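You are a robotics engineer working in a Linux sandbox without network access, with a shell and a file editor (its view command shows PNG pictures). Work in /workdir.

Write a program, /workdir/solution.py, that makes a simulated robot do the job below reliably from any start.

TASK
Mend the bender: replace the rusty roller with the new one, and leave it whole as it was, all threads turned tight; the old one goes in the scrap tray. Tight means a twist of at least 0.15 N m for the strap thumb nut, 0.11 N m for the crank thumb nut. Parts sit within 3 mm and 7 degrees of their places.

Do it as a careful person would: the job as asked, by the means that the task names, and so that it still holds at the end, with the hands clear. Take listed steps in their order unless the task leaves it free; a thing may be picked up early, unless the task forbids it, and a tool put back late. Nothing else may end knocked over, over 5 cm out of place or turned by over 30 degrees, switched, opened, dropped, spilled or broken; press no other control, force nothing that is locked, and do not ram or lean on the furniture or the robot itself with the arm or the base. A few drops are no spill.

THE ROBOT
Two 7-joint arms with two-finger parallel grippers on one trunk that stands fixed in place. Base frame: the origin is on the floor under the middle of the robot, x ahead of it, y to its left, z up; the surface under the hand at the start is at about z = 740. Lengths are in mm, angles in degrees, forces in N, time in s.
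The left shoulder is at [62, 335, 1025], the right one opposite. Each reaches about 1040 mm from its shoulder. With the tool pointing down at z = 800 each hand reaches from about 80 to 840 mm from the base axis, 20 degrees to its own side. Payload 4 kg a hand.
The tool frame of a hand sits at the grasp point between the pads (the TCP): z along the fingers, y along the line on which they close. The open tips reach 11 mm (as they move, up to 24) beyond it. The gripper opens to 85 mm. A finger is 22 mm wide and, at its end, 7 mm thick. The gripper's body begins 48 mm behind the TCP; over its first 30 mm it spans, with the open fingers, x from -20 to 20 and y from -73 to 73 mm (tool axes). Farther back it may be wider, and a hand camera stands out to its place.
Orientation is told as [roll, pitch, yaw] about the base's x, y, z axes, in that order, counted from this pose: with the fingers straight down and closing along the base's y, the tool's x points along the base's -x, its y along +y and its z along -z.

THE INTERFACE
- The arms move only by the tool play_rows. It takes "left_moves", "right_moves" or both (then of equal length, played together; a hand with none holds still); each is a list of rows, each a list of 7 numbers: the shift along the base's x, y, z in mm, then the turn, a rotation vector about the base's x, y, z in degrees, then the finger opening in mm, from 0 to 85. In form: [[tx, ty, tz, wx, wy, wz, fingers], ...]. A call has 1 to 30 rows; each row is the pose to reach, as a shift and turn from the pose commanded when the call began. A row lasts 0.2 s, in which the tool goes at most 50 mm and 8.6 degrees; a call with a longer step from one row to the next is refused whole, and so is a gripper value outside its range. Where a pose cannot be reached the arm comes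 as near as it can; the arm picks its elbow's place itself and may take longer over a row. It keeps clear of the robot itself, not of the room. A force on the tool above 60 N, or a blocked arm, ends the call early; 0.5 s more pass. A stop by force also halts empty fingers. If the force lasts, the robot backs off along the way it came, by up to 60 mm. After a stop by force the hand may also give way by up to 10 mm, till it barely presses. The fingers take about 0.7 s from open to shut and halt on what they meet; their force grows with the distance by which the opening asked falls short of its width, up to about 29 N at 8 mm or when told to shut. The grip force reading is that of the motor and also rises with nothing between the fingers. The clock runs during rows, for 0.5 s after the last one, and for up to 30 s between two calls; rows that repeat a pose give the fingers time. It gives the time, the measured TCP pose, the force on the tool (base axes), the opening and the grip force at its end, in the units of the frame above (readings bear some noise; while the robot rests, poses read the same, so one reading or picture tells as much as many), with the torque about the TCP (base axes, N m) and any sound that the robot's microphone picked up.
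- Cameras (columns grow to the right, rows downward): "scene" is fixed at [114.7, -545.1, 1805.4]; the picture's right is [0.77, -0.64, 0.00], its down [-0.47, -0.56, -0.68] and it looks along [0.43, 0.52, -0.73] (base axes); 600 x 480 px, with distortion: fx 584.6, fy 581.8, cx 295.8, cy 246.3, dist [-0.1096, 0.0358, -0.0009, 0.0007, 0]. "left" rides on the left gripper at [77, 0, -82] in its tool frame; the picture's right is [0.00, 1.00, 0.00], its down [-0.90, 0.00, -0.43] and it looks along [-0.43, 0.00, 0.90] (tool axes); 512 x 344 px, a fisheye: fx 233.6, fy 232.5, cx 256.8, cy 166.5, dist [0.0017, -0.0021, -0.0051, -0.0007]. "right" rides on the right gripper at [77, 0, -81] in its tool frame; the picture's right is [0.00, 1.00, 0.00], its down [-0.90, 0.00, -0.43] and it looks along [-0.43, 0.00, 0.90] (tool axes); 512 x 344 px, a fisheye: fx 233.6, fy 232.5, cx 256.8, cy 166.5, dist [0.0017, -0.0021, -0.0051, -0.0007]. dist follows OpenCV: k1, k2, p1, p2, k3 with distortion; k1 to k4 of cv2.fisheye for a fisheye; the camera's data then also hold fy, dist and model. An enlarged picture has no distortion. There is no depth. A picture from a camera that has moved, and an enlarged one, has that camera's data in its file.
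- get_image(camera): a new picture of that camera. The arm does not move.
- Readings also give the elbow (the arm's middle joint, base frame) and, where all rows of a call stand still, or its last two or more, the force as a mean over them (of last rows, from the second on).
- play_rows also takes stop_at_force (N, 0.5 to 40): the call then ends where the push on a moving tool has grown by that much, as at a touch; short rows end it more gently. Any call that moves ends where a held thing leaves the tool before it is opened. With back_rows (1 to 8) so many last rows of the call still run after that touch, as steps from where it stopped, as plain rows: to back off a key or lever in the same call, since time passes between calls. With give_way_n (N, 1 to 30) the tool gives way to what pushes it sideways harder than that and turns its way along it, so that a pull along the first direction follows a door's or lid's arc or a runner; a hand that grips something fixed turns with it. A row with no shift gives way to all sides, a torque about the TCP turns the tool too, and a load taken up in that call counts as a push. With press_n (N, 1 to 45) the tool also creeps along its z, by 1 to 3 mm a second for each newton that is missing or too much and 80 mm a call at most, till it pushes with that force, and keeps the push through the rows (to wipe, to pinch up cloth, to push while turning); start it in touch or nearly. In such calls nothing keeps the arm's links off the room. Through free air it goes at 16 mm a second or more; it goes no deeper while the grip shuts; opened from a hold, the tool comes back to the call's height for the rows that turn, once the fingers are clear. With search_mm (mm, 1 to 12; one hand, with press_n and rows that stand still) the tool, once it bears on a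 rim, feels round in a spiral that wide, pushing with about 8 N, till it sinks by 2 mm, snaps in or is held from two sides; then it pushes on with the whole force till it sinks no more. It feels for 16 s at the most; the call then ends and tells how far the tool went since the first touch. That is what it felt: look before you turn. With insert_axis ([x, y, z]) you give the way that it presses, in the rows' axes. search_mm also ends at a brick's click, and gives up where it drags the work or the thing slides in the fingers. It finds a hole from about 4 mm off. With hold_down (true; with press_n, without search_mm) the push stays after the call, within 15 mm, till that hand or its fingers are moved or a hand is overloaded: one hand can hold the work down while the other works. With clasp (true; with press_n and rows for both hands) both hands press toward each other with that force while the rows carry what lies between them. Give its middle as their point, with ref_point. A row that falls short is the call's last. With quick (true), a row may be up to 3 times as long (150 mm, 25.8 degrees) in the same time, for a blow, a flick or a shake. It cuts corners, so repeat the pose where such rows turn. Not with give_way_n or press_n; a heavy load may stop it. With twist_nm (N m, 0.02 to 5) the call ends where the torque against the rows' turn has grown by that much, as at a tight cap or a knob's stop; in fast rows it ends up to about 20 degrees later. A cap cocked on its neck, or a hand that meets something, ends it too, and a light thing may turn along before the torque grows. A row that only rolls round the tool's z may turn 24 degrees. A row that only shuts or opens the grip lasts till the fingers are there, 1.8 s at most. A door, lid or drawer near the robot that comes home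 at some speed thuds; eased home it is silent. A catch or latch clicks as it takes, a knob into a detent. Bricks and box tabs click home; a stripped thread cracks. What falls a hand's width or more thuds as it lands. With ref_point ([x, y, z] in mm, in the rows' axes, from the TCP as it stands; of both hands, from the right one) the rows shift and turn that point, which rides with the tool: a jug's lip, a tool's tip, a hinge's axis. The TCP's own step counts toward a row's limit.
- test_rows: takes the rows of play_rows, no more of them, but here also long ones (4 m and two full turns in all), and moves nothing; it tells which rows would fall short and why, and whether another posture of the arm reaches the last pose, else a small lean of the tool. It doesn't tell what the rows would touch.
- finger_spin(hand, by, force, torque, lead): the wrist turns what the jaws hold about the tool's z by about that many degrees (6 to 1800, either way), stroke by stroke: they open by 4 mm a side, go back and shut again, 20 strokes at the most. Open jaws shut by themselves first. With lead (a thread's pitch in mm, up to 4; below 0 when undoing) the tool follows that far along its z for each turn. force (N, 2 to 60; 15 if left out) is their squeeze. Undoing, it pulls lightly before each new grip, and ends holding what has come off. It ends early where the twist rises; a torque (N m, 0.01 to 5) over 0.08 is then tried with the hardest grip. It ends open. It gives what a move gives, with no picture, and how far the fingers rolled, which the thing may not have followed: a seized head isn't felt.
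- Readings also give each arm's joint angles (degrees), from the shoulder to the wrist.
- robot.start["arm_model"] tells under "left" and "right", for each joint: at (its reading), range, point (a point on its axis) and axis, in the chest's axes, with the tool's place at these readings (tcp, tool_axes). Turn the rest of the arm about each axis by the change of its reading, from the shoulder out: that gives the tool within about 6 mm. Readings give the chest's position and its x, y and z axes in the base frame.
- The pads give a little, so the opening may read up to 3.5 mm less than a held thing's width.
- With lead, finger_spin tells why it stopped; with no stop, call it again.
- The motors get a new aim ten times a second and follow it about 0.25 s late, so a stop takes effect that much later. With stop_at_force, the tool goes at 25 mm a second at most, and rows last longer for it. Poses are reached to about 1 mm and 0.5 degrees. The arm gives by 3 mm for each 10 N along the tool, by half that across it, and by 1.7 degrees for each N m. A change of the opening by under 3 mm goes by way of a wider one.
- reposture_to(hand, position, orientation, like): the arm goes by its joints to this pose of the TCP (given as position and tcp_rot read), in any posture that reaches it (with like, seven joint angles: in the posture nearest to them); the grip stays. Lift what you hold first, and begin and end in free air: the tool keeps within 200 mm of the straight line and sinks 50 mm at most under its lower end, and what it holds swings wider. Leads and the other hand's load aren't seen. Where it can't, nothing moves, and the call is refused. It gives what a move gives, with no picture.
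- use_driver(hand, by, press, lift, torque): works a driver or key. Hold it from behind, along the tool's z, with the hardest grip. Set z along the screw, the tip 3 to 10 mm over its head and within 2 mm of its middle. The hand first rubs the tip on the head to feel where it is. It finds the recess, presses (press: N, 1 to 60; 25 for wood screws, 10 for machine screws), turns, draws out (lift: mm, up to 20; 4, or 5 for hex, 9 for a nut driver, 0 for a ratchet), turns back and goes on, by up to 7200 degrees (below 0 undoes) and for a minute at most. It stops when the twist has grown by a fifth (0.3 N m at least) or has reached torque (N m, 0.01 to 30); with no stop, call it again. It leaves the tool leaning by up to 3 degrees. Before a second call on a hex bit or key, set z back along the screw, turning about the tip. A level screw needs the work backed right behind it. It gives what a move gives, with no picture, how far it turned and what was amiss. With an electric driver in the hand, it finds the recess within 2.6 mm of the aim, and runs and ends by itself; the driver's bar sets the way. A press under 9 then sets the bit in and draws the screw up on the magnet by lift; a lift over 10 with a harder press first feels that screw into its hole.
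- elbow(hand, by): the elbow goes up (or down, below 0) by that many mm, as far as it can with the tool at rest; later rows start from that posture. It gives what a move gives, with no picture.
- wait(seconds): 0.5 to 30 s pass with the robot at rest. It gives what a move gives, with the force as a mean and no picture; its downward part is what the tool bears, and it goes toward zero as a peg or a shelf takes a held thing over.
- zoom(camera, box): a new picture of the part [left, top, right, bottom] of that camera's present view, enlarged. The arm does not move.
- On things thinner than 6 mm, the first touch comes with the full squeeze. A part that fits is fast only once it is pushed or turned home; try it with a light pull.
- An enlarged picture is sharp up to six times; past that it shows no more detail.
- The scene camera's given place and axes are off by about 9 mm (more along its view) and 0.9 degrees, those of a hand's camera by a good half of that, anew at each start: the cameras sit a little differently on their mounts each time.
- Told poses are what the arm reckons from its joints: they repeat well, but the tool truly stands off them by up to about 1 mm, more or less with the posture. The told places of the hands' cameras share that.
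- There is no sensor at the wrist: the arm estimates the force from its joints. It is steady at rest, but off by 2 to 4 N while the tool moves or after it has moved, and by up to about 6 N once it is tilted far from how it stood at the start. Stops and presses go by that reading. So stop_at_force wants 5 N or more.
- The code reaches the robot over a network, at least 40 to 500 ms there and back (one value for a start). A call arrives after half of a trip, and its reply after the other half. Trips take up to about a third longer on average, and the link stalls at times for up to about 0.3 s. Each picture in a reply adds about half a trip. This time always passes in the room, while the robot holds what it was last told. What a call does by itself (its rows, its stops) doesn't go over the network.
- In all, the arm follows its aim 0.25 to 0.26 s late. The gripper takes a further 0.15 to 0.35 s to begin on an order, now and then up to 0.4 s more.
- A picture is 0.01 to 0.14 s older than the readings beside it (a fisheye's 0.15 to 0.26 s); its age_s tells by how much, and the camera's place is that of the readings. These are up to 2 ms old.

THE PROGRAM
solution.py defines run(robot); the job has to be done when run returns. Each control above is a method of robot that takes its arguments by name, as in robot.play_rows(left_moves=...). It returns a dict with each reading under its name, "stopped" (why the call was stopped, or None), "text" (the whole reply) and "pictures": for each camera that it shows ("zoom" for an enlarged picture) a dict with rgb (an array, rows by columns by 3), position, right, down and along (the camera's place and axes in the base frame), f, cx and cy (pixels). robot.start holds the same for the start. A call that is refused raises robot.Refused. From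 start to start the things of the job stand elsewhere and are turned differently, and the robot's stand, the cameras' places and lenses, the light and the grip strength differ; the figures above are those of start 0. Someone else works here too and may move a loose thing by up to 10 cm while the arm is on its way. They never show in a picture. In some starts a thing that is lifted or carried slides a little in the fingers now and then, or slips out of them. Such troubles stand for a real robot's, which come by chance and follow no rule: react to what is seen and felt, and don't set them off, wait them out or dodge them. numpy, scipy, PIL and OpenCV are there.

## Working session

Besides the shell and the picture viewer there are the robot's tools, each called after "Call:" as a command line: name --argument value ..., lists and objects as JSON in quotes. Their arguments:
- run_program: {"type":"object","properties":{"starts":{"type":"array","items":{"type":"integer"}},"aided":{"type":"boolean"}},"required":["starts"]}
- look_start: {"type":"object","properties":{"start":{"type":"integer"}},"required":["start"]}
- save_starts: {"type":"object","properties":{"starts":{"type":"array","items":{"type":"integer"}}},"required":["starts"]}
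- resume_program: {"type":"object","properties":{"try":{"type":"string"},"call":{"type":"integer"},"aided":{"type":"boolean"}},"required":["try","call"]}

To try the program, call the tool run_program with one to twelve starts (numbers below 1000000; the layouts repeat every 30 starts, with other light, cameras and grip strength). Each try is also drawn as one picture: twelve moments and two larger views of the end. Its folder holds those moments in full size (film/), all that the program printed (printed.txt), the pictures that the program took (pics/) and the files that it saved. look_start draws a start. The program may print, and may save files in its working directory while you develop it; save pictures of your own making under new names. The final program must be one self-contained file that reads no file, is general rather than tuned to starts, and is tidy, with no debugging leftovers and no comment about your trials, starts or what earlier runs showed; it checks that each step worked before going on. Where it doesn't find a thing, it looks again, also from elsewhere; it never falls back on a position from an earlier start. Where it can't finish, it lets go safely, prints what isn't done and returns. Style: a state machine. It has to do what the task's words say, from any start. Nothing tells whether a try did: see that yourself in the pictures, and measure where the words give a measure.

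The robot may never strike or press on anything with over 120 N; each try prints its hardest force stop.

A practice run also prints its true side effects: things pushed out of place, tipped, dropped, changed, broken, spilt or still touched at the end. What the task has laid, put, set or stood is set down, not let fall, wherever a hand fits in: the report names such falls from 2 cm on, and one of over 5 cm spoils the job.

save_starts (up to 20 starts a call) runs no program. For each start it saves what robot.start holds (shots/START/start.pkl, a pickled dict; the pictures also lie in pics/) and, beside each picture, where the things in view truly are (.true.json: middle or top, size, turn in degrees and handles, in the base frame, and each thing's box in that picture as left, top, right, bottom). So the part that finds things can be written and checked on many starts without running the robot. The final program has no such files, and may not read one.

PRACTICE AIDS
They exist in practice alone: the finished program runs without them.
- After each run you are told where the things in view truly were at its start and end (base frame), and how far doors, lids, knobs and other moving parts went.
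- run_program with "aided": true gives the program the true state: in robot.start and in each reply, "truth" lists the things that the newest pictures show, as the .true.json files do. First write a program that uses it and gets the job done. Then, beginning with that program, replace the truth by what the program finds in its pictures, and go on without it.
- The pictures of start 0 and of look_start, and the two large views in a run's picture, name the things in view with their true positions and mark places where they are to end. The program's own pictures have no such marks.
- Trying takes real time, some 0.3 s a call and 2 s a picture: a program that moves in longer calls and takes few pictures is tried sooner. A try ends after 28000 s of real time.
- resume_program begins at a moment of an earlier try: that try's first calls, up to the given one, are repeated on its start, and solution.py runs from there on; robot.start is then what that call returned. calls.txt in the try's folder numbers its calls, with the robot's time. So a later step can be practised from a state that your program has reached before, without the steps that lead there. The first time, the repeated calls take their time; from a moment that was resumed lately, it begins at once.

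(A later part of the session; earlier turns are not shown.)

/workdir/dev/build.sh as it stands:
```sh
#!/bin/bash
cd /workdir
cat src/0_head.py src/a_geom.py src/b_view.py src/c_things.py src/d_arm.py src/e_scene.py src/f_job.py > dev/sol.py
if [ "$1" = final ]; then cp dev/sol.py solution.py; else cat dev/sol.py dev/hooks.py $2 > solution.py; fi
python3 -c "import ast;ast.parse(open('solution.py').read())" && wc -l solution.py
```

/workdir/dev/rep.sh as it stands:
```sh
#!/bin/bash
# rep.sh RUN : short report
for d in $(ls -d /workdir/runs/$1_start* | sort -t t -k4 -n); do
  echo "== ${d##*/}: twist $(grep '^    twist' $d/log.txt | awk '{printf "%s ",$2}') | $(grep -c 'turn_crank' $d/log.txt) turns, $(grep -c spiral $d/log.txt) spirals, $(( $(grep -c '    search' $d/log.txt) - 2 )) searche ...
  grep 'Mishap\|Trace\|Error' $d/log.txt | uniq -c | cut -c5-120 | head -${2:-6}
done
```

Call:
run_program --starts '[97,98,100,102,103,105,107,108,110,113,114,117]'

```text
start 97: the program ran to its end; ended at 1242 s after 519 calls; force stops 0; side effects: none; picture: runs/038_start97/film.png
truly, at the start (base frame, mm): guide roller middle [563.0, 190.0, 780.0], turned -90.0 degrees; guide roller middle [563.0, 130.0, 780.0], turned -90.0 degrees; new roller middle [617.0, 424.0, 766.0], turned 56.0 degrees; top strap middle [596.0, 160.0, 798.0], turned -90.0 degrees; bender crank middle [566.0, 160.0, 843.0], turned 180.0 degrees; strap thumb nut middle [596.0, 218.0, 809.0], turned -90.0 degrees; strap thumb nut middle [596.0, 102.0, 809.0], turned -90.0 degrees; crank thumb nut middle [596.0, 160.0, 846.0], turned -90.0 degrees; rusty roller middle [596.0, 160.0, 798.0], turned -90.0 degrees; tray top [680.0, -83.0, 744.0], turned -80.0 degrees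; scrap tray middle [680.0, -83.0, 755.0], turned -80.0 degrees
truly, at the end (base frame, mm): guide roller middle [563.0, 190.0, 780.0], turned -90.0 degrees; guide roller middle [563.0, 130.0, 780.0], turned -90.0 degrees; new roller middle [596.0, 160.0, 798.0], turned 22.0 degrees; top strap middle [595.0, 160.0, 798.0], turned -90.0 degrees; bender crank middle [566.0, 160.0, 844.0], turned 180.0 degrees; strap thumb nut middle [596.0, 218.0, 809.0], turned -54.0 degrees; strap thumb nut middle [596.0, 102.0, 809.0], turned -55.0 degrees; crank thumb nut middle [596.0, 160.0, 846.0], turned -16.0 degrees; rusty roller middle [680.0, -83.0, 770.0], turned -101.0 degrees; tray top [680.0, -83.0, 744.0], turned -80.0 degrees; scrap tray middle [680.0, -83.0, 755.0], turned -80.0 degrees
END t 1241.8 calls 519 mishaps 1 elbow (403.1, 'c35') leant 0 cpu 54

start 98: the program ran to its end; ended at 1248 s after 532 calls; force stops 0; side effects: none; picture: runs/038_start98/film.png
truly, at the start (base frame, mm): guide roller middle [614.0, 240.0, 780.0], turned -90.0 degrees; guide roller middle [614.0, 180.0, 780.0], turned -90.0 degrees; new roller middle [593.0, 495.0, 766.0], turned -70.0 degrees; top strap middle [646.0, 210.0, 798.0], turned -90.0 degrees; bender crank middle [616.0, 210.0, 843.0], turned 180.0 degrees; strap thumb nut middle [646.0, 268.0, 809.0], turned -90.0 degrees; strap thumb nut middle [646.0, 152.0, 809.0], turned -90.0 degrees; crank thumb nut middle [646.0, 210.0, 846.0], turned -90.0 degrees; rusty roller middle [646.0, 210.0, 798.0], turned -90.0 degrees; tray top [691.0, 28.0, 744.0], turned -53.0 degrees
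truly, at the end (base frame, mm): guide roller middle [614.0, 240.0, 780.0], turned -90.0 degrees; guide roller middle [614.0, 180.0, 780.0], turned -90.0 degrees; new roller middle [646.0, 210.0, 798.0], turned -97.0 degrees; top strap middle [646.0, 209.0, 798.0], turned -90.0 degrees; bender crank middle [617.0, 210.0, 844.0], turned -180.0 degrees; strap thumb nut middle [646.0, 268.0, 809.0], turned -34.0 degrees; strap thumb nut middle [646.0, 152.0, 809.0], turned -48.0 degrees; crank thumb nut middle [646.0, 210.0, 846.0], turned -23.0 degrees; rusty roller middle [692.0, 28.0, 770.0], turned -93.0 degrees; tray top [691.0, 28.0, 744.0], turned -53.0 degrees; scrap tray middle [691.0, 28.0, 755.0], turned -53.0 degrees; leaflet middle [962.0, 162.0, 873.0], turned -82.0 degrees
END t 1247.6 calls 532 mishaps 0 elbow (428.0, 'c219') leant 0 cpu 43

start 100: the program ran to its end; ended at 1328 s after 496 calls; force stops 0; side effects: none; picture: runs/038_start100/film.png
truly, at the start (base frame, mm): guide roller middle [463.0, 240.0, 780.0], turned -90.0 degrees; guide roller middle [463.0, 180.0, 780.0], turned -90.0 degrees; new roller middle [378.0, 136.0, 766.0], turned -51.0 degrees; top strap middle [496.0, 210.0, 798.0], turned -90.0 degrees; bender crank middle [466.0, 210.0, 843.0], turned 180.0 degrees; strap thumb nut middle [496.0, 268.0, 809.0], turned -90.0 degrees; strap thumb nut middle [496.0, 152.0, 809.0], turned -90.0 degrees; crank thumb nut middle [496.0, 210.0, 846.0], turned -90.0 degrees; rusty roller middle [496.0, 210.0, 798.0], turned -90.0 degrees; tray top [551.0, -20.0, 744.0], turned -98.0 degrees; scrap tray middle [551.0, -20.0, 755.0], turned -98.0 degrees; leaflet middle [698.0, 310.0, 873.0], turned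 -88.0 degrees; ukulele neck block middle [638.0, -190.0, 766.0], turned -90.0 degrees
truly, at the end (base frame, mm): guide roller middle [463.0, 240.0, 780.0], turned -90.0 degrees; guide roller middle [463.0, 180.0, 780.0], turned -90.0 degrees; new roller middle [496.0, 210.0, 798.0], turned -67.0 degrees; top strap middle [496.0, 210.0, 798.0], turned -90.0 degrees; bender crank middle [466.0, 211.0, 844.0], turned 179.0 degrees; strap thumb nut middle [496.0, 268.0, 809.0], turned -11.0 degrees; strap thumb nut middle [496.0, 152.0, 809.0], turned -36.0 degrees; crank thumb nut middle [496.0, 210.0, 846.0], turned -1.0 degrees; rusty roller middle [552.0, -21.0, 770.0], turned -104.0 degrees; tray top [551.0, -20.0, 744.0], turned -98.0 degrees; leaflet middle [698.0, 310.0, 873.0], turned -88.0 degrees; scrap tray middle [551.0, -20.0, 755.0], turned -98.0 degrees
END t 1327.5 calls 496 mishaps 0 elbow (468.9, 'c87') leant 0 cpu 42

start 102: the program ran to its end; ended at 1245 s after 497 calls; force stops 0; side effects: none; picture: runs/038_start102/film.png
truly, at the start (base frame, mm): guide roller middle [514.0, 190.0, 780.0], turned -90.0 degrees; guide roller middle [514.0, 130.0, 780.0], turned -90.0 degrees; new roller middle [419.0, 243.0, 766.0], turned -50.0 degrees; top strap middle [546.0, 160.0, 798.0], turned -90.0 degrees; bender crank middle [516.0, 160.0, 843.0], turned 180.0 degrees; strap thumb nut middle [546.0, 218.0, 809.0], turned -90.0 degrees; strap thumb nut middle [546.0, 102.0, 809.0], turned -90.0 degrees; crank thumb nut middle [546.0, 160.0, 846.0], turned -90.0 degrees; rusty roller middle [546.0, 160.0, 798.0], turned -90.0 degrees; tray top [606.0, -93.0, 744.0], turned -60.0 degrees; scrap tray middle [606.0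, -93.0, 755.0], turned -60.0 degrees
truly, at the end (base frame, mm): guide roller middle [514.0, 190.0, 780.0], turned -90.0 degrees; guide roller middle [514.0, 130.0, 780.0], turned -90.0 degrees; new roller middle [546.0, 160.0, 798.0], turned -55.0 degrees; top strap middle [546.0, 159.0, 798.0], turned -90.0 degrees; bender crank middle [517.0, 159.0, 844.0], turned -178.0 degrees; strap thumb nut middle [546.0, 218.0, 809.0], turned -75.0 degrees; strap thumb nut middle [546.0, 102.0, 809.0], turned -40.0 degrees; crank thumb nut middle [546.0, 160.0, 846.0], turned -2.0 degrees; rusty roller middle [607.0, -94.0, 770.0], turned -111.0 degrees; tray top [606.0, -93.0, 744.0], turned -60.0 degrees; leaflet middle [868.0, 130.0, 873.0], turned -97.0 degrees; scrap tray middle [606.0, -93.0, 755.0], turned -60.0 degrees
END t 1244.6 calls 497 mishaps 0 elbow (421.1, 'c85') leant 0 cpu 42

start 103: the program ran to its end; ended at 1247 s after 524 calls; force stops 0; side effects: none; picture: runs/038_start103/film.png
truly, at the start (base frame, mm): guide roller middle [514.0, 140.0, 780.0], turned -90.0 degrees; guide roller middle [514.0, 80.0, 780.0], turned -90.0 degrees; new roller middle [644.0, 44.0, 766.0], turned -77.0 degrees; top strap middle [546.0, 110.0, 798.0], turned -90.0 degrees; bender crank middle [516.0, 110.0, 843.0], turned 180.0 degrees; strap thumb nut middle [546.0, 168.0, 809.0], turned -90.0 degrees; strap thumb nut middle [546.0, 52.0, 809.0], turned -90.0 degrees; crank thumb nut middle [546.0, 110.0, 846.0], turned -90.0 degrees; rusty roller middle [546.0, 110.0, 798.0], turned -90.0 degrees; tray top [651.0, -108.0, 744.0], turned -89.0 degrees; scrap tray middle [651.0, -108.0, 755.0], turned -89.0 degrees; ukulele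 neck block middle [688.0, -290.0, 766.0], turned -90.0 degrees
truly, at the end (base frame, mm): guide roller middle [514.0, 140.0, 780.0], turned -90.0 degrees; guide roller middle [514.0, 80.0, 780.0], turned -90.0 degrees; new roller middle [546.0, 110.0, 798.0], turned -47.0 degrees; top strap middle [546.0, 110.0, 798.0], turned -90.0 degrees; bender crank middle [517.0, 109.0, 844.0], turned -179.0 degrees; strap thumb nut middle [546.0, 168.0, 809.0], turned -39.0 degrees; strap thumb nut middle [546.0, 52.0, 809.0], turned -101.0 degrees; crank thumb nut middle [546.0, 110.0, 846.0], turned -3.0 degrees; rusty roller middle [652.0, -111.0, 770.0], turned -104.0 degrees; tray top [652.0, -108.0, 744.0], turned -89.0 degrees; scrap tray middle [652.0, -108.0, 755.0], turned -89.0 degrees; leaflet middle [885.0, 169.0, 873.0], turned -105.0 degrees
END t 1246.5 calls 524 mishaps 1 elbow (393.1, 'c89') leant 0 cpu 71

start 105: the program ran to its end; ended at 1227 s after 519 calls; force stops 0; side effects: none; picture: runs/038_start105/film.png
truly, at the start (base frame, mm): guide roller middle [514.0, 140.0, 780.0], turned -90.0 degrees; guide roller middle [514.0, 80.0, 780.0], turned -90.0 degrees; new roller middle [531.0, -77.0, 766.0], turned -145.0 degrees; top strap middle [546.0, 110.0, 798.0], turned -90.0 degrees; bender crank middle [516.0, 110.0, 843.0], turned 180.0 degrees; strap thumb nut middle [546.0, 168.0, 809.0], turned -90.0 degrees; strap thumb nut middle [546.0, 52.0, 809.0], turned -90.0 degrees; crank thumb nut middle [546.0, 110.0, 846.0], turned -90.0 degrees; rusty roller middle [546.0, 110.0, 798.0], turned -90.0 degrees; tray top [640.0, -61.0, 744.0], turned -88.0 degrees; scrap tray middle [640.0, -61.0, 755.0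], turned -88.0 degrees; ukulele neck block middle [688.0, -290.0, 766.0], turned -90.0 degrees; leaflet middle [839.0, 228.0, 873.0], turned -98.0 degrees; bridge plate middle [768.0, -290.0, 751.0], turned -90.0 degrees; bridge plate rest middle [768.0, -290.0, 744.0], turned -90.0 degrees
truly, at the end (base frame, mm): guide roller middle [514.0, 140.0, 780.0], turned -90.0 degrees; guide roller middle [514.0, 80.0, 780.0], turned -90.0 degrees; top strap middle [545.0, 110.0, 798.0], turned -90.0 degrees; bender crank middle [517.0, 110.0, 844.0], turned -180.0 degrees; strap thumb nut middle [546.0, 168.0, 809.0], turned 28.0 degrees; strap thumb nut middle [546.0, 52.0, 809.0], turned -54.0 degrees; crank thumb nut middle [546.0, 110.0, 846.0], turned -20.0 degrees; rusty roller middle [641.0, -60.0, 770.0], turned -130.0 degrees; tray top [640.0, -61.0, 744.0], turned -88.0 degrees; scrap tray middle [640.0, -61.0, 755.0], turned -88.0 degrees; leaflet middle [839.0, 228.0, 873.0], turned -98.0 degrees
END t 1226.8 calls 519 mishaps 0 elbow (402.1, 'c2') leant 0 cpu 41

start 107: the program ran to its end; ended at 1329 s after 521 calls; force stops 0; side effects: none; picture: runs/038_start107/film.png
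truly, at the start (base frame, mm): guide roller middle [514.0, 140.0, 780.0], turned -90.0 degrees; guide roller middle [514.0, 80.0, 780.0], turned -90.0 degrees; new roller middle [512.0, -38.0, 766.0], turned 123.0 degrees; top strap middle [546.0, 110.0, 798.0], turned -90.0 degrees; bender crank middle [516.0, 110.0, 843.0], turned 180.0 degrees; strap thumb nut middle [546.0, 168.0, 809.0], turned -90.0 degrees; strap thumb nut middle [546.0, 52.0, 809.0], turned -90.0 degrees; crank thumb nut middle [546.0, 110.0, 846.0], turned -90.0 degrees; rusty roller middle [546.0, 110.0, 798.0], turned -90.0 degrees; tray top [652.0, 22.0, 744.0], turned -93.0 degrees; scrap tray middle [652.0, 22.0, 755.0], turned -93.0 degrees; ukulele neck block middle [688.0, -290.0, 766.0], turned -90.0 degrees
truly, at the end (base frame, mm): guide roller middle [514.0, 140.0, 780.0], turned -90.0 degrees; guide roller middle [514.0, 80.0, 780.0], turned -90.0 degrees; new roller middle [546.0, 110.0, 798.0], turned 143.0 degrees; top strap middle [546.0, 110.0, 798.0], turned -90.0 degrees; bender crank middle [517.0, 110.0, 844.0], turned 180.0 degrees; strap thumb nut middle [546.0, 168.0, 809.0], turned -117.0 degrees; strap thumb nut middle [546.0, 52.0, 809.0], turned -100.0 degrees; crank thumb nut middle [546.0, 110.0, 846.0], turned -3.0 degrees; rusty roller middle [653.0, 21.0, 770.0], turned -127.0 degrees; tray top [653.0, 22.0, 744.0], turned -93.0 degrees; scrap tray middle [653.0, 22.0, 755.0], turned -93.0 degrees; leaflet middle [885.0, 163.0, 873.0], turned -107.0 degrees
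END t 1328.7 calls 521 mishaps 1 elbow (406.0, 'c87') leant 0 cpu 62

start 108: the program ran to its end; ended at 1301 s after 540 calls; force stops 0; side effects: none; picture: runs/038_start108/film.png
truly, at the start (base frame, mm): guide roller middle [613.0, 140.0, 780.0], turned -90.0 degrees; guide roller middle [613.0, 80.0, 780.0], turned -90.0 degrees; new roller middle [716.0, 113.0, 766.0], turned -10.0 degrees; top strap middle [646.0, 110.0, 798.0], turned -90.0 degrees; bender crank middle [616.0, 110.0, 843.0], turned 180.0 degrees; strap thumb nut middle [646.0, 168.0, 809.0], turned -90.0 degrees; strap thumb nut middle [646.0, 52.0, 809.0], turned -90.0 degrees; crank thumb nut middle [646.0, 110.0, 846.0], turned -90.0 degrees; rusty roller middle [646.0, 110.0, 798.0], turned -90.0 degrees; tray top [727.0, -97.0, 744.0], turned -89.0 degrees; scrap tray middle [727.0, -97.0, 755.0], turned -89.0 degrees
truly, at the end (base frame, mm): guide roller middle [613.0, 140.0, 780.0], turned -90.0 degrees; guide roller middle [613.0, 80.0, 780.0], turned -90.0 degrees; new roller middle [646.0, 110.0, 798.0], turned -77.0 degrees; top strap middle [646.0, 110.0, 798.0], turned -90.0 degrees; bender crank middle [616.0, 110.0, 844.0], turned 180.0 degrees; strap thumb nut middle [646.0, 168.0, 809.0], turned -115.0 degrees; strap thumb nut middle [646.0, 52.0, 809.0], turned -48.0 degrees; crank thumb nut middle [646.0, 110.0, 846.0], turned -8.0 degrees; rusty roller middle [727.0, -97.0, 770.0], turned 77.0 degrees; tray top [727.0, -97.0, 744.0], turned -89.0 degrees; leaflet middle [908.0, 232.0, 873.0], turned -75.0 degrees; scrap tray middle [727.0, -97.0, 755.0], turned -89.0 degrees
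END t 1300.8 calls 540 mishaps 1 elbow (345.1, 'c2') leant 0 cpu 60

start 110: the program ran to its end; ended at 1199 s after 499 calls; force stops 0; side effects: none; picture: runs/038_start110/film.png
truly, at the start (base frame, mm): guide roller middle [514.0, 140.0, 780.0], turned -90.0 degrees; guide roller middle [514.0, 80.0, 780.0], turned -90.0 degrees; new roller middle [469.0, 262.0, 766.0], turned 99.0 degrees; top strap middle [546.0, 110.0, 798.0], turned -90.0 degrees; bender crank middle [516.0, 110.0, 843.0], turned 180.0 degrees; strap thumb nut middle [546.0, 168.0, 809.0], turned -90.0 degrees; strap thumb nut middle [546.0, 52.0, 809.0], turned -90.0 degrees; crank thumb nut middle [546.0, 110.0, 846.0], turned -90.0 degrees; rusty roller middle [546.0, 110.0, 798.0], turned -90.0 degrees; tray top [613.0, -97.0, 744.0], turned -89.0 degrees; scrap tray middle [613.0, -97.0, 755.0], turned -89.0 degrees
truly, at the end (base frame, mm): guide roller middle [514.0, 140.0, 780.0], turned -90.0 degrees; guide roller middle [514.0, 80.0, 780.0], turned -90.0 degrees; new roller middle [546.0, 110.0, 798.0], turned 75.0 degrees; top strap middle [547.0, 109.0, 798.0], turned -90.0 degrees; bender crank middle [517.0, 109.0, 844.0], turned -179.0 degrees; strap thumb nut middle [546.0, 168.0, 809.0], turned -54.0 degrees; strap thumb nut middle [546.0, 52.0, 809.0], turned -66.0 degrees; crank thumb nut middle [546.0, 110.0, 846.0], turned -42.0 degrees; rusty roller middle [613.0, -97.0, 770.0], turned -105.0 degrees; tray top [613.0, -97.0, 744.0], turned -89.0 degrees; scrap tray middle [613.0, -97.0, 755.0], turned -89.0 degrees
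END t 1199.2 calls 499 mishaps 1 elbow (364.0, 'c2') leant 0 cpu 61

start 113: the program ran to its end; ended at 1336 s after 545 calls; force stops 0; side effects: none; picture: runs/038_start113/film.png
truly, at the start (base frame, mm): guide roller middle [614.0, 240.0, 780.0], turned -90.0 degrees; guide roller middle [614.0, 180.0, 780.0], turned -90.0 degrees; new roller middle [734.0, 120.0, 766.0], turned 21.0 degrees; top strap middle [646.0, 210.0, 798.0], turned -90.0 degrees; bender crank middle [616.0, 210.0, 843.0], turned 180.0 degrees; strap thumb nut middle [646.0, 268.0, 809.0], turned -90.0 degrees; strap thumb nut middle [646.0, 152.0, 809.0], turned -90.0 degrees; crank thumb nut middle [646.0, 210.0, 846.0], turned -90.0 degrees; rusty roller middle [646.0, 210.0, 798.0], turned -90.0 degrees; tray top [644.0, -3.0, 744.0], turned -63.0 degrees
truly, at the end (base frame, mm): guide roller middle [614.0, 240.0, 780.0], turned -90.0 degrees; guide roller middle [614.0, 180.0, 780.0], turned -90.0 degrees; new roller middle [646.0, 210.0, 798.0], turned -51.0 degrees; top strap middle [647.0, 210.0, 798.0], turned -90.0 degrees; bender crank middle [616.0, 210.0, 844.0], turned 180.0 degrees; strap thumb nut middle [646.0, 268.0, 809.0], turned -72.0 degrees; strap thumb nut middle [646.0, 152.0, 809.0], turned -56.0 degrees; crank thumb nut middle [646.0, 210.0, 846.0], turned -69.0 degrees; rusty roller middle [644.0, -3.0, 770.0], turned -98.0 degrees; tray top [644.0, -3.0, 744.0], turned -63.0 degrees; scrap tray middle [644.0, -3.0, 755.0], turned -63.0 degrees; leaflet middle [962.0, 240.0, 873.0], turned -94.0 degrees
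END t 1335.6 calls 545 mishaps 0 elbow (426.0, 'c88') leant 0 cpu 42

start 114: the program ran to its end; ended at 1383 s after 560 calls; force stops 0; side effects: none; picture: runs/038_start114/film.png
truly, at the start (base frame, mm): guide roller middle [614.0, 240.0, 780.0], turned -90.0 degrees; guide roller middle [614.0, 180.0, 780.0], turned -90.0 degrees; new roller middle [820.0, 198.0, 766.0], turned 112.0 degrees; top strap middle [646.0, 210.0, 798.0], turned -90.0 degrees; bender crank middle [616.0, 210.0, 843.0], turned 180.0 degrees; strap thumb nut middle [646.0, 268.0, 809.0], turned -90.0 degrees; strap thumb nut middle [646.0, 152.0, 809.0], turned -90.0 degrees; crank thumb nut middle [646.0, 210.0, 846.0], turned -90.0 degrees; rusty roller middle [646.0, 210.0, 798.0], turned -90.0 degrees; tray top [723.0, 37.0, 744.0], turned -58.0 degrees
truly, at the end (base frame, mm): guide roller middle [614.0, 240.0, 780.0], turned -90.0 degrees; guide roller middle [614.0, 180.0, 780.0], turned -90.0 degrees; new roller middle [646.0, 210.0, 798.0], turned 95.0 degrees; top strap middle [646.0, 209.0, 798.0], turned -90.0 degrees; bender crank middle [617.0, 209.0, 844.0], turned -179.0 degrees; strap thumb nut middle [646.0, 268.0, 809.0], turned -119.0 degrees; strap thumb nut middle [646.0, 152.0, 809.0], turned -76.0 degrees; crank thumb nut middle [646.0, 210.0, 846.0], turned -92.0 degrees; rusty roller middle [709.0, 43.0, 770.0], turned -121.0 degrees; tray top [723.0, 37.0, 744.0], turned -58.0 degrees; scrap tray middle [723.0, 37.0, 755.0], turned -58.0 degrees; leaflet middle [969.0, 234.0, 873.0], turned -89.0 degrees
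END t 1383.0 calls 560 mishaps 3 elbow (520.9, 'c2') leant 0 cpu 79

start 117: the program ran to its end; ended at 1270 s after 525 calls; force stops 0; side effects: none; picture: runs/038_start117/film.png
truly, at the start (base frame, mm): guide roller middle [513.0, 140.0, 780.0], turned -90.0 degrees; guide roller middle [513.0, 80.0, 780.0], turned -90.0 degrees; new roller middle [479.0, -48.0, 766.0], turned 12.0 degrees; top strap middle [546.0, 110.0, 798.0], turned -90.0 degrees; bender crank middle [516.0, 110.0, 843.0], turned 180.0 degrees; strap thumb nut middle [546.0, 168.0, 809.0], turned -90.0 degrees; strap thumb nut middle [546.0, 52.0, 809.0], turned -90.0 degrees; crank thumb nut middle [546.0, 110.0, 846.0], turned -90.0 degrees; rusty roller middle [546.0, 110.0, 798.0], turned -90.0 degrees; tray top [613.0, -94.0, 744.0], turned -96.0 degrees; scrap tray middle [613.0, -94.0, 755.0], turned -96.0 degrees; ukulele neck block middle [688.0, -290.0, 766.0], turned -90.0 degrees
truly, at the end (base frame, mm): guide roller middle [513.0, 140.0, 780.0], turned -90.0 degrees; guide roller middle [513.0, 80.0, 780.0], turned -90.0 degrees; top strap middle [546.0, 110.0, 798.0], turned -90.0 degrees; bender crank middle [516.0, 110.0, 843.0], turned 180.0 degrees; strap thumb nut middle [546.0, 168.0, 809.0], turned -71.0 degrees; strap thumb nut middle [546.0, 52.0, 809.0], turned -29.0 degrees; crank thumb nut middle [546.0, 110.0, 846.0], turned -34.0 degrees; rusty roller middle [613.0, -95.0, 770.0], turned -107.0 degrees; tray top [613.0, -94.0, 744.0], turned -96.0 degrees; scrap tray middle [613.0, -94.0, 755.0], turned -96.0 degrees
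END t 1270.2 calls 525 mishaps 0 elbow (396.0, 'c85') leant 0 cpu 42
```

```bash
cd /workdir && dev/rep.sh 038; for s in 105 117; do grep -n "new roller" runs/038_start$s/log.txt | tail -4 | cut -c1-150; done; grep -h "  !" runs/038_start*/log.txt | cut -c1-170 | head -20
```

```text
== 038_start100: twist 0.40 0.42 0.42  | 0 turns, 0 spirals, 0 searches, slid 
== 038_start102: twist 0.52 0.46 0.31  | 0 turns, 1 spirals, 0 searches, slid 5.6/0° 
== 038_start103: twist 0.35 0.43 0.68  | 0 turns, 0 spirals, 1 searches, slid 
  1 Mishap: the arm was stopped (stopped in row 7 (left hand): the held thing left the tool; the commanded pose is n
== 038_start105: twist 0.41 0.29 0.29 0.33 0.70  | 0 turns, 0 spirals, 0 searches, slid 3.1/-0° 
== 038_start107: twist 0.57 0.44 0.86  | 0 turns, 0 spirals, 1 searches, slid 
  1 Mishap: the arm was stopped (stopped in row 8 (left hand): the held thing left the tool; the commanded pose is n
== 038_start108: twist 0.42 0.57 0.65 0.80  | 1 turns, 0 spirals, 1 searches, slid 
  1 Mishap: the top strap is not where it was.
== 038_start110: twist 0.50 0.70 0.57  | 0 turns, 0 spirals, 1 searches, slid 2.7/2° 
  1 Mishap: the top strap slipped out of the fingers.
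== 038_start113: twist 0.50 0.41 0.53 0.49  | 1 turns, 0 spirals, 0 searches, slid 
== 038_start114: twist 0.50 0.45 0.62  | 0 turns, 0 spirals, 3 searches, slid 
  1 Mishap: the crank thumb nut slipped out of the fingers.
  1 Mishap: the arm was stopped (stopped in row 7 (left hand): the held thing left the tool; the commanded pose is n
  1 Mishap: the arm was stopped (stopped in row 13 (left hand): the held thing left the tool; the commanded pose is 
== 038_start117: twist 0.46 0.56 0.50 0.55  | 1 turns, 0 spirals, 0 searches, slid 
== 038_start97: twist 0.51 0.47 0.83  | 0 turns, 0 spirals, 1 searches, slid 
  1 Mishap: the left strap thumb nut is not where it was.
== 038_start98: twist 0.46 0.59 0.45 0.37  | 1 turns, 0 spirals, 0 searches, slid 2.2/0° 
57:    hand#31 new roller ok True slid [0.1,0.2,-3.1,0.0,-0.5,0.0] yaw 155 
59:591s c228 check_seat new roller
60:    see#32 new roller met 0.97 at [546.3,109.9,772.2] yaw 0.4 tilt 0 
61:594s c231 survey new roller
57:    hand#31 new roller ok True slid [0.1,-0.0,0.0,0.0,-0.0,0.0] yaw 155 
59:607s c228 check_seat new roller
60:    see#32 new roller met 0.98 at [546.7,110.5,771.7] yaw 0.1 tilt 0 
61:610s c231 survey new roller
      ! 345 play_rows the left tool went since the first touch: [2.1, 0.3, -4.0]; stopped in row 2 (left hand): it sank and bears again, or is held from two sides; the co
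      ! 226 play_rows stopped in row 7 (left hand): the held thing left the tool; the commanded pose is now the measured one at [604.5, 71.3, 873.7]
      ! 245 play_rows stopped in row 8 (left hand): the held thing left the tool; the commanded pose is now the measured one at [525.9, 213.7, 840.4]
      ! 225 play_rows stopped in row 7 (left hand): the held thing left the tool; the commanded pose is now the measured one at [754.6, 203.4, 861.7]
      ! 472 play_rows stopped in row 13 (left hand): the held thing left the tool; the commanded pose is now the measured one at [636.0, 292.6, 857.1]
```

View /workdir/runs/038_start105/film.png

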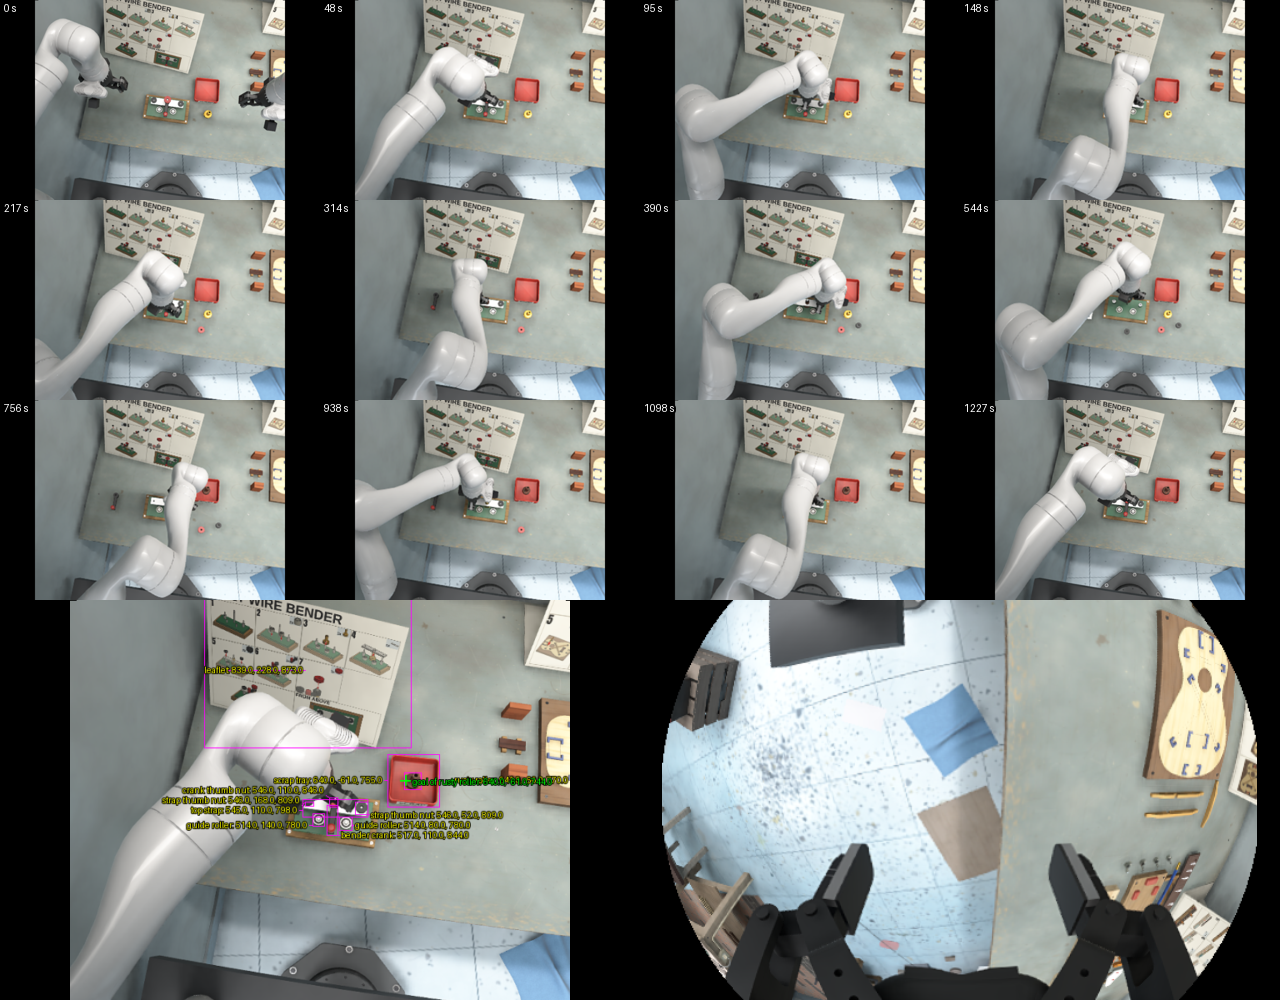

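```bash
cd /workdir && dev/build.sh final && awk 'length>120' solution.py; grep -n "open(\|pickle\|truth\|print(" solution.py; python3 -m pyflakes solution.py 2>&1 | head; tail -12 solution.py; md5sum solution.py
```

```text
1681 solution.py
768:    def is_open(self):
938:        if self.strap.where == ON_BENDER and not self.is_open():
1286:            if thing.doubted and thing in scene.upper and thing.where in (LOOSE, LOST) and not scene.is_open():
1296:        if not scene.is_open():
1313:        if part.where == ON_BENDER and scene.is_open():
1324:        elif scene.is_open() and part is self.due():
1629:        print("The bender is mended.")
1635:        print(f"Mishap: {trouble}.")
1668:            print(f"Mishap: {trouble}.")
1670:        print(f"Not done: {', '.join(left)}.")
python3.13: No module named pyflakes
        print(f"Not done: {', '.join(left)}.")
        return None


def run(robot):
    job = Job(robot)
    state = job.begin
    while state:
        try:
            state = state()
        except (Trouble, robot.Refused) as trouble:
            state = job.recover(trouble)
8eb617f273bbb3857967bcb9e5aa3c8a  solution.py
```

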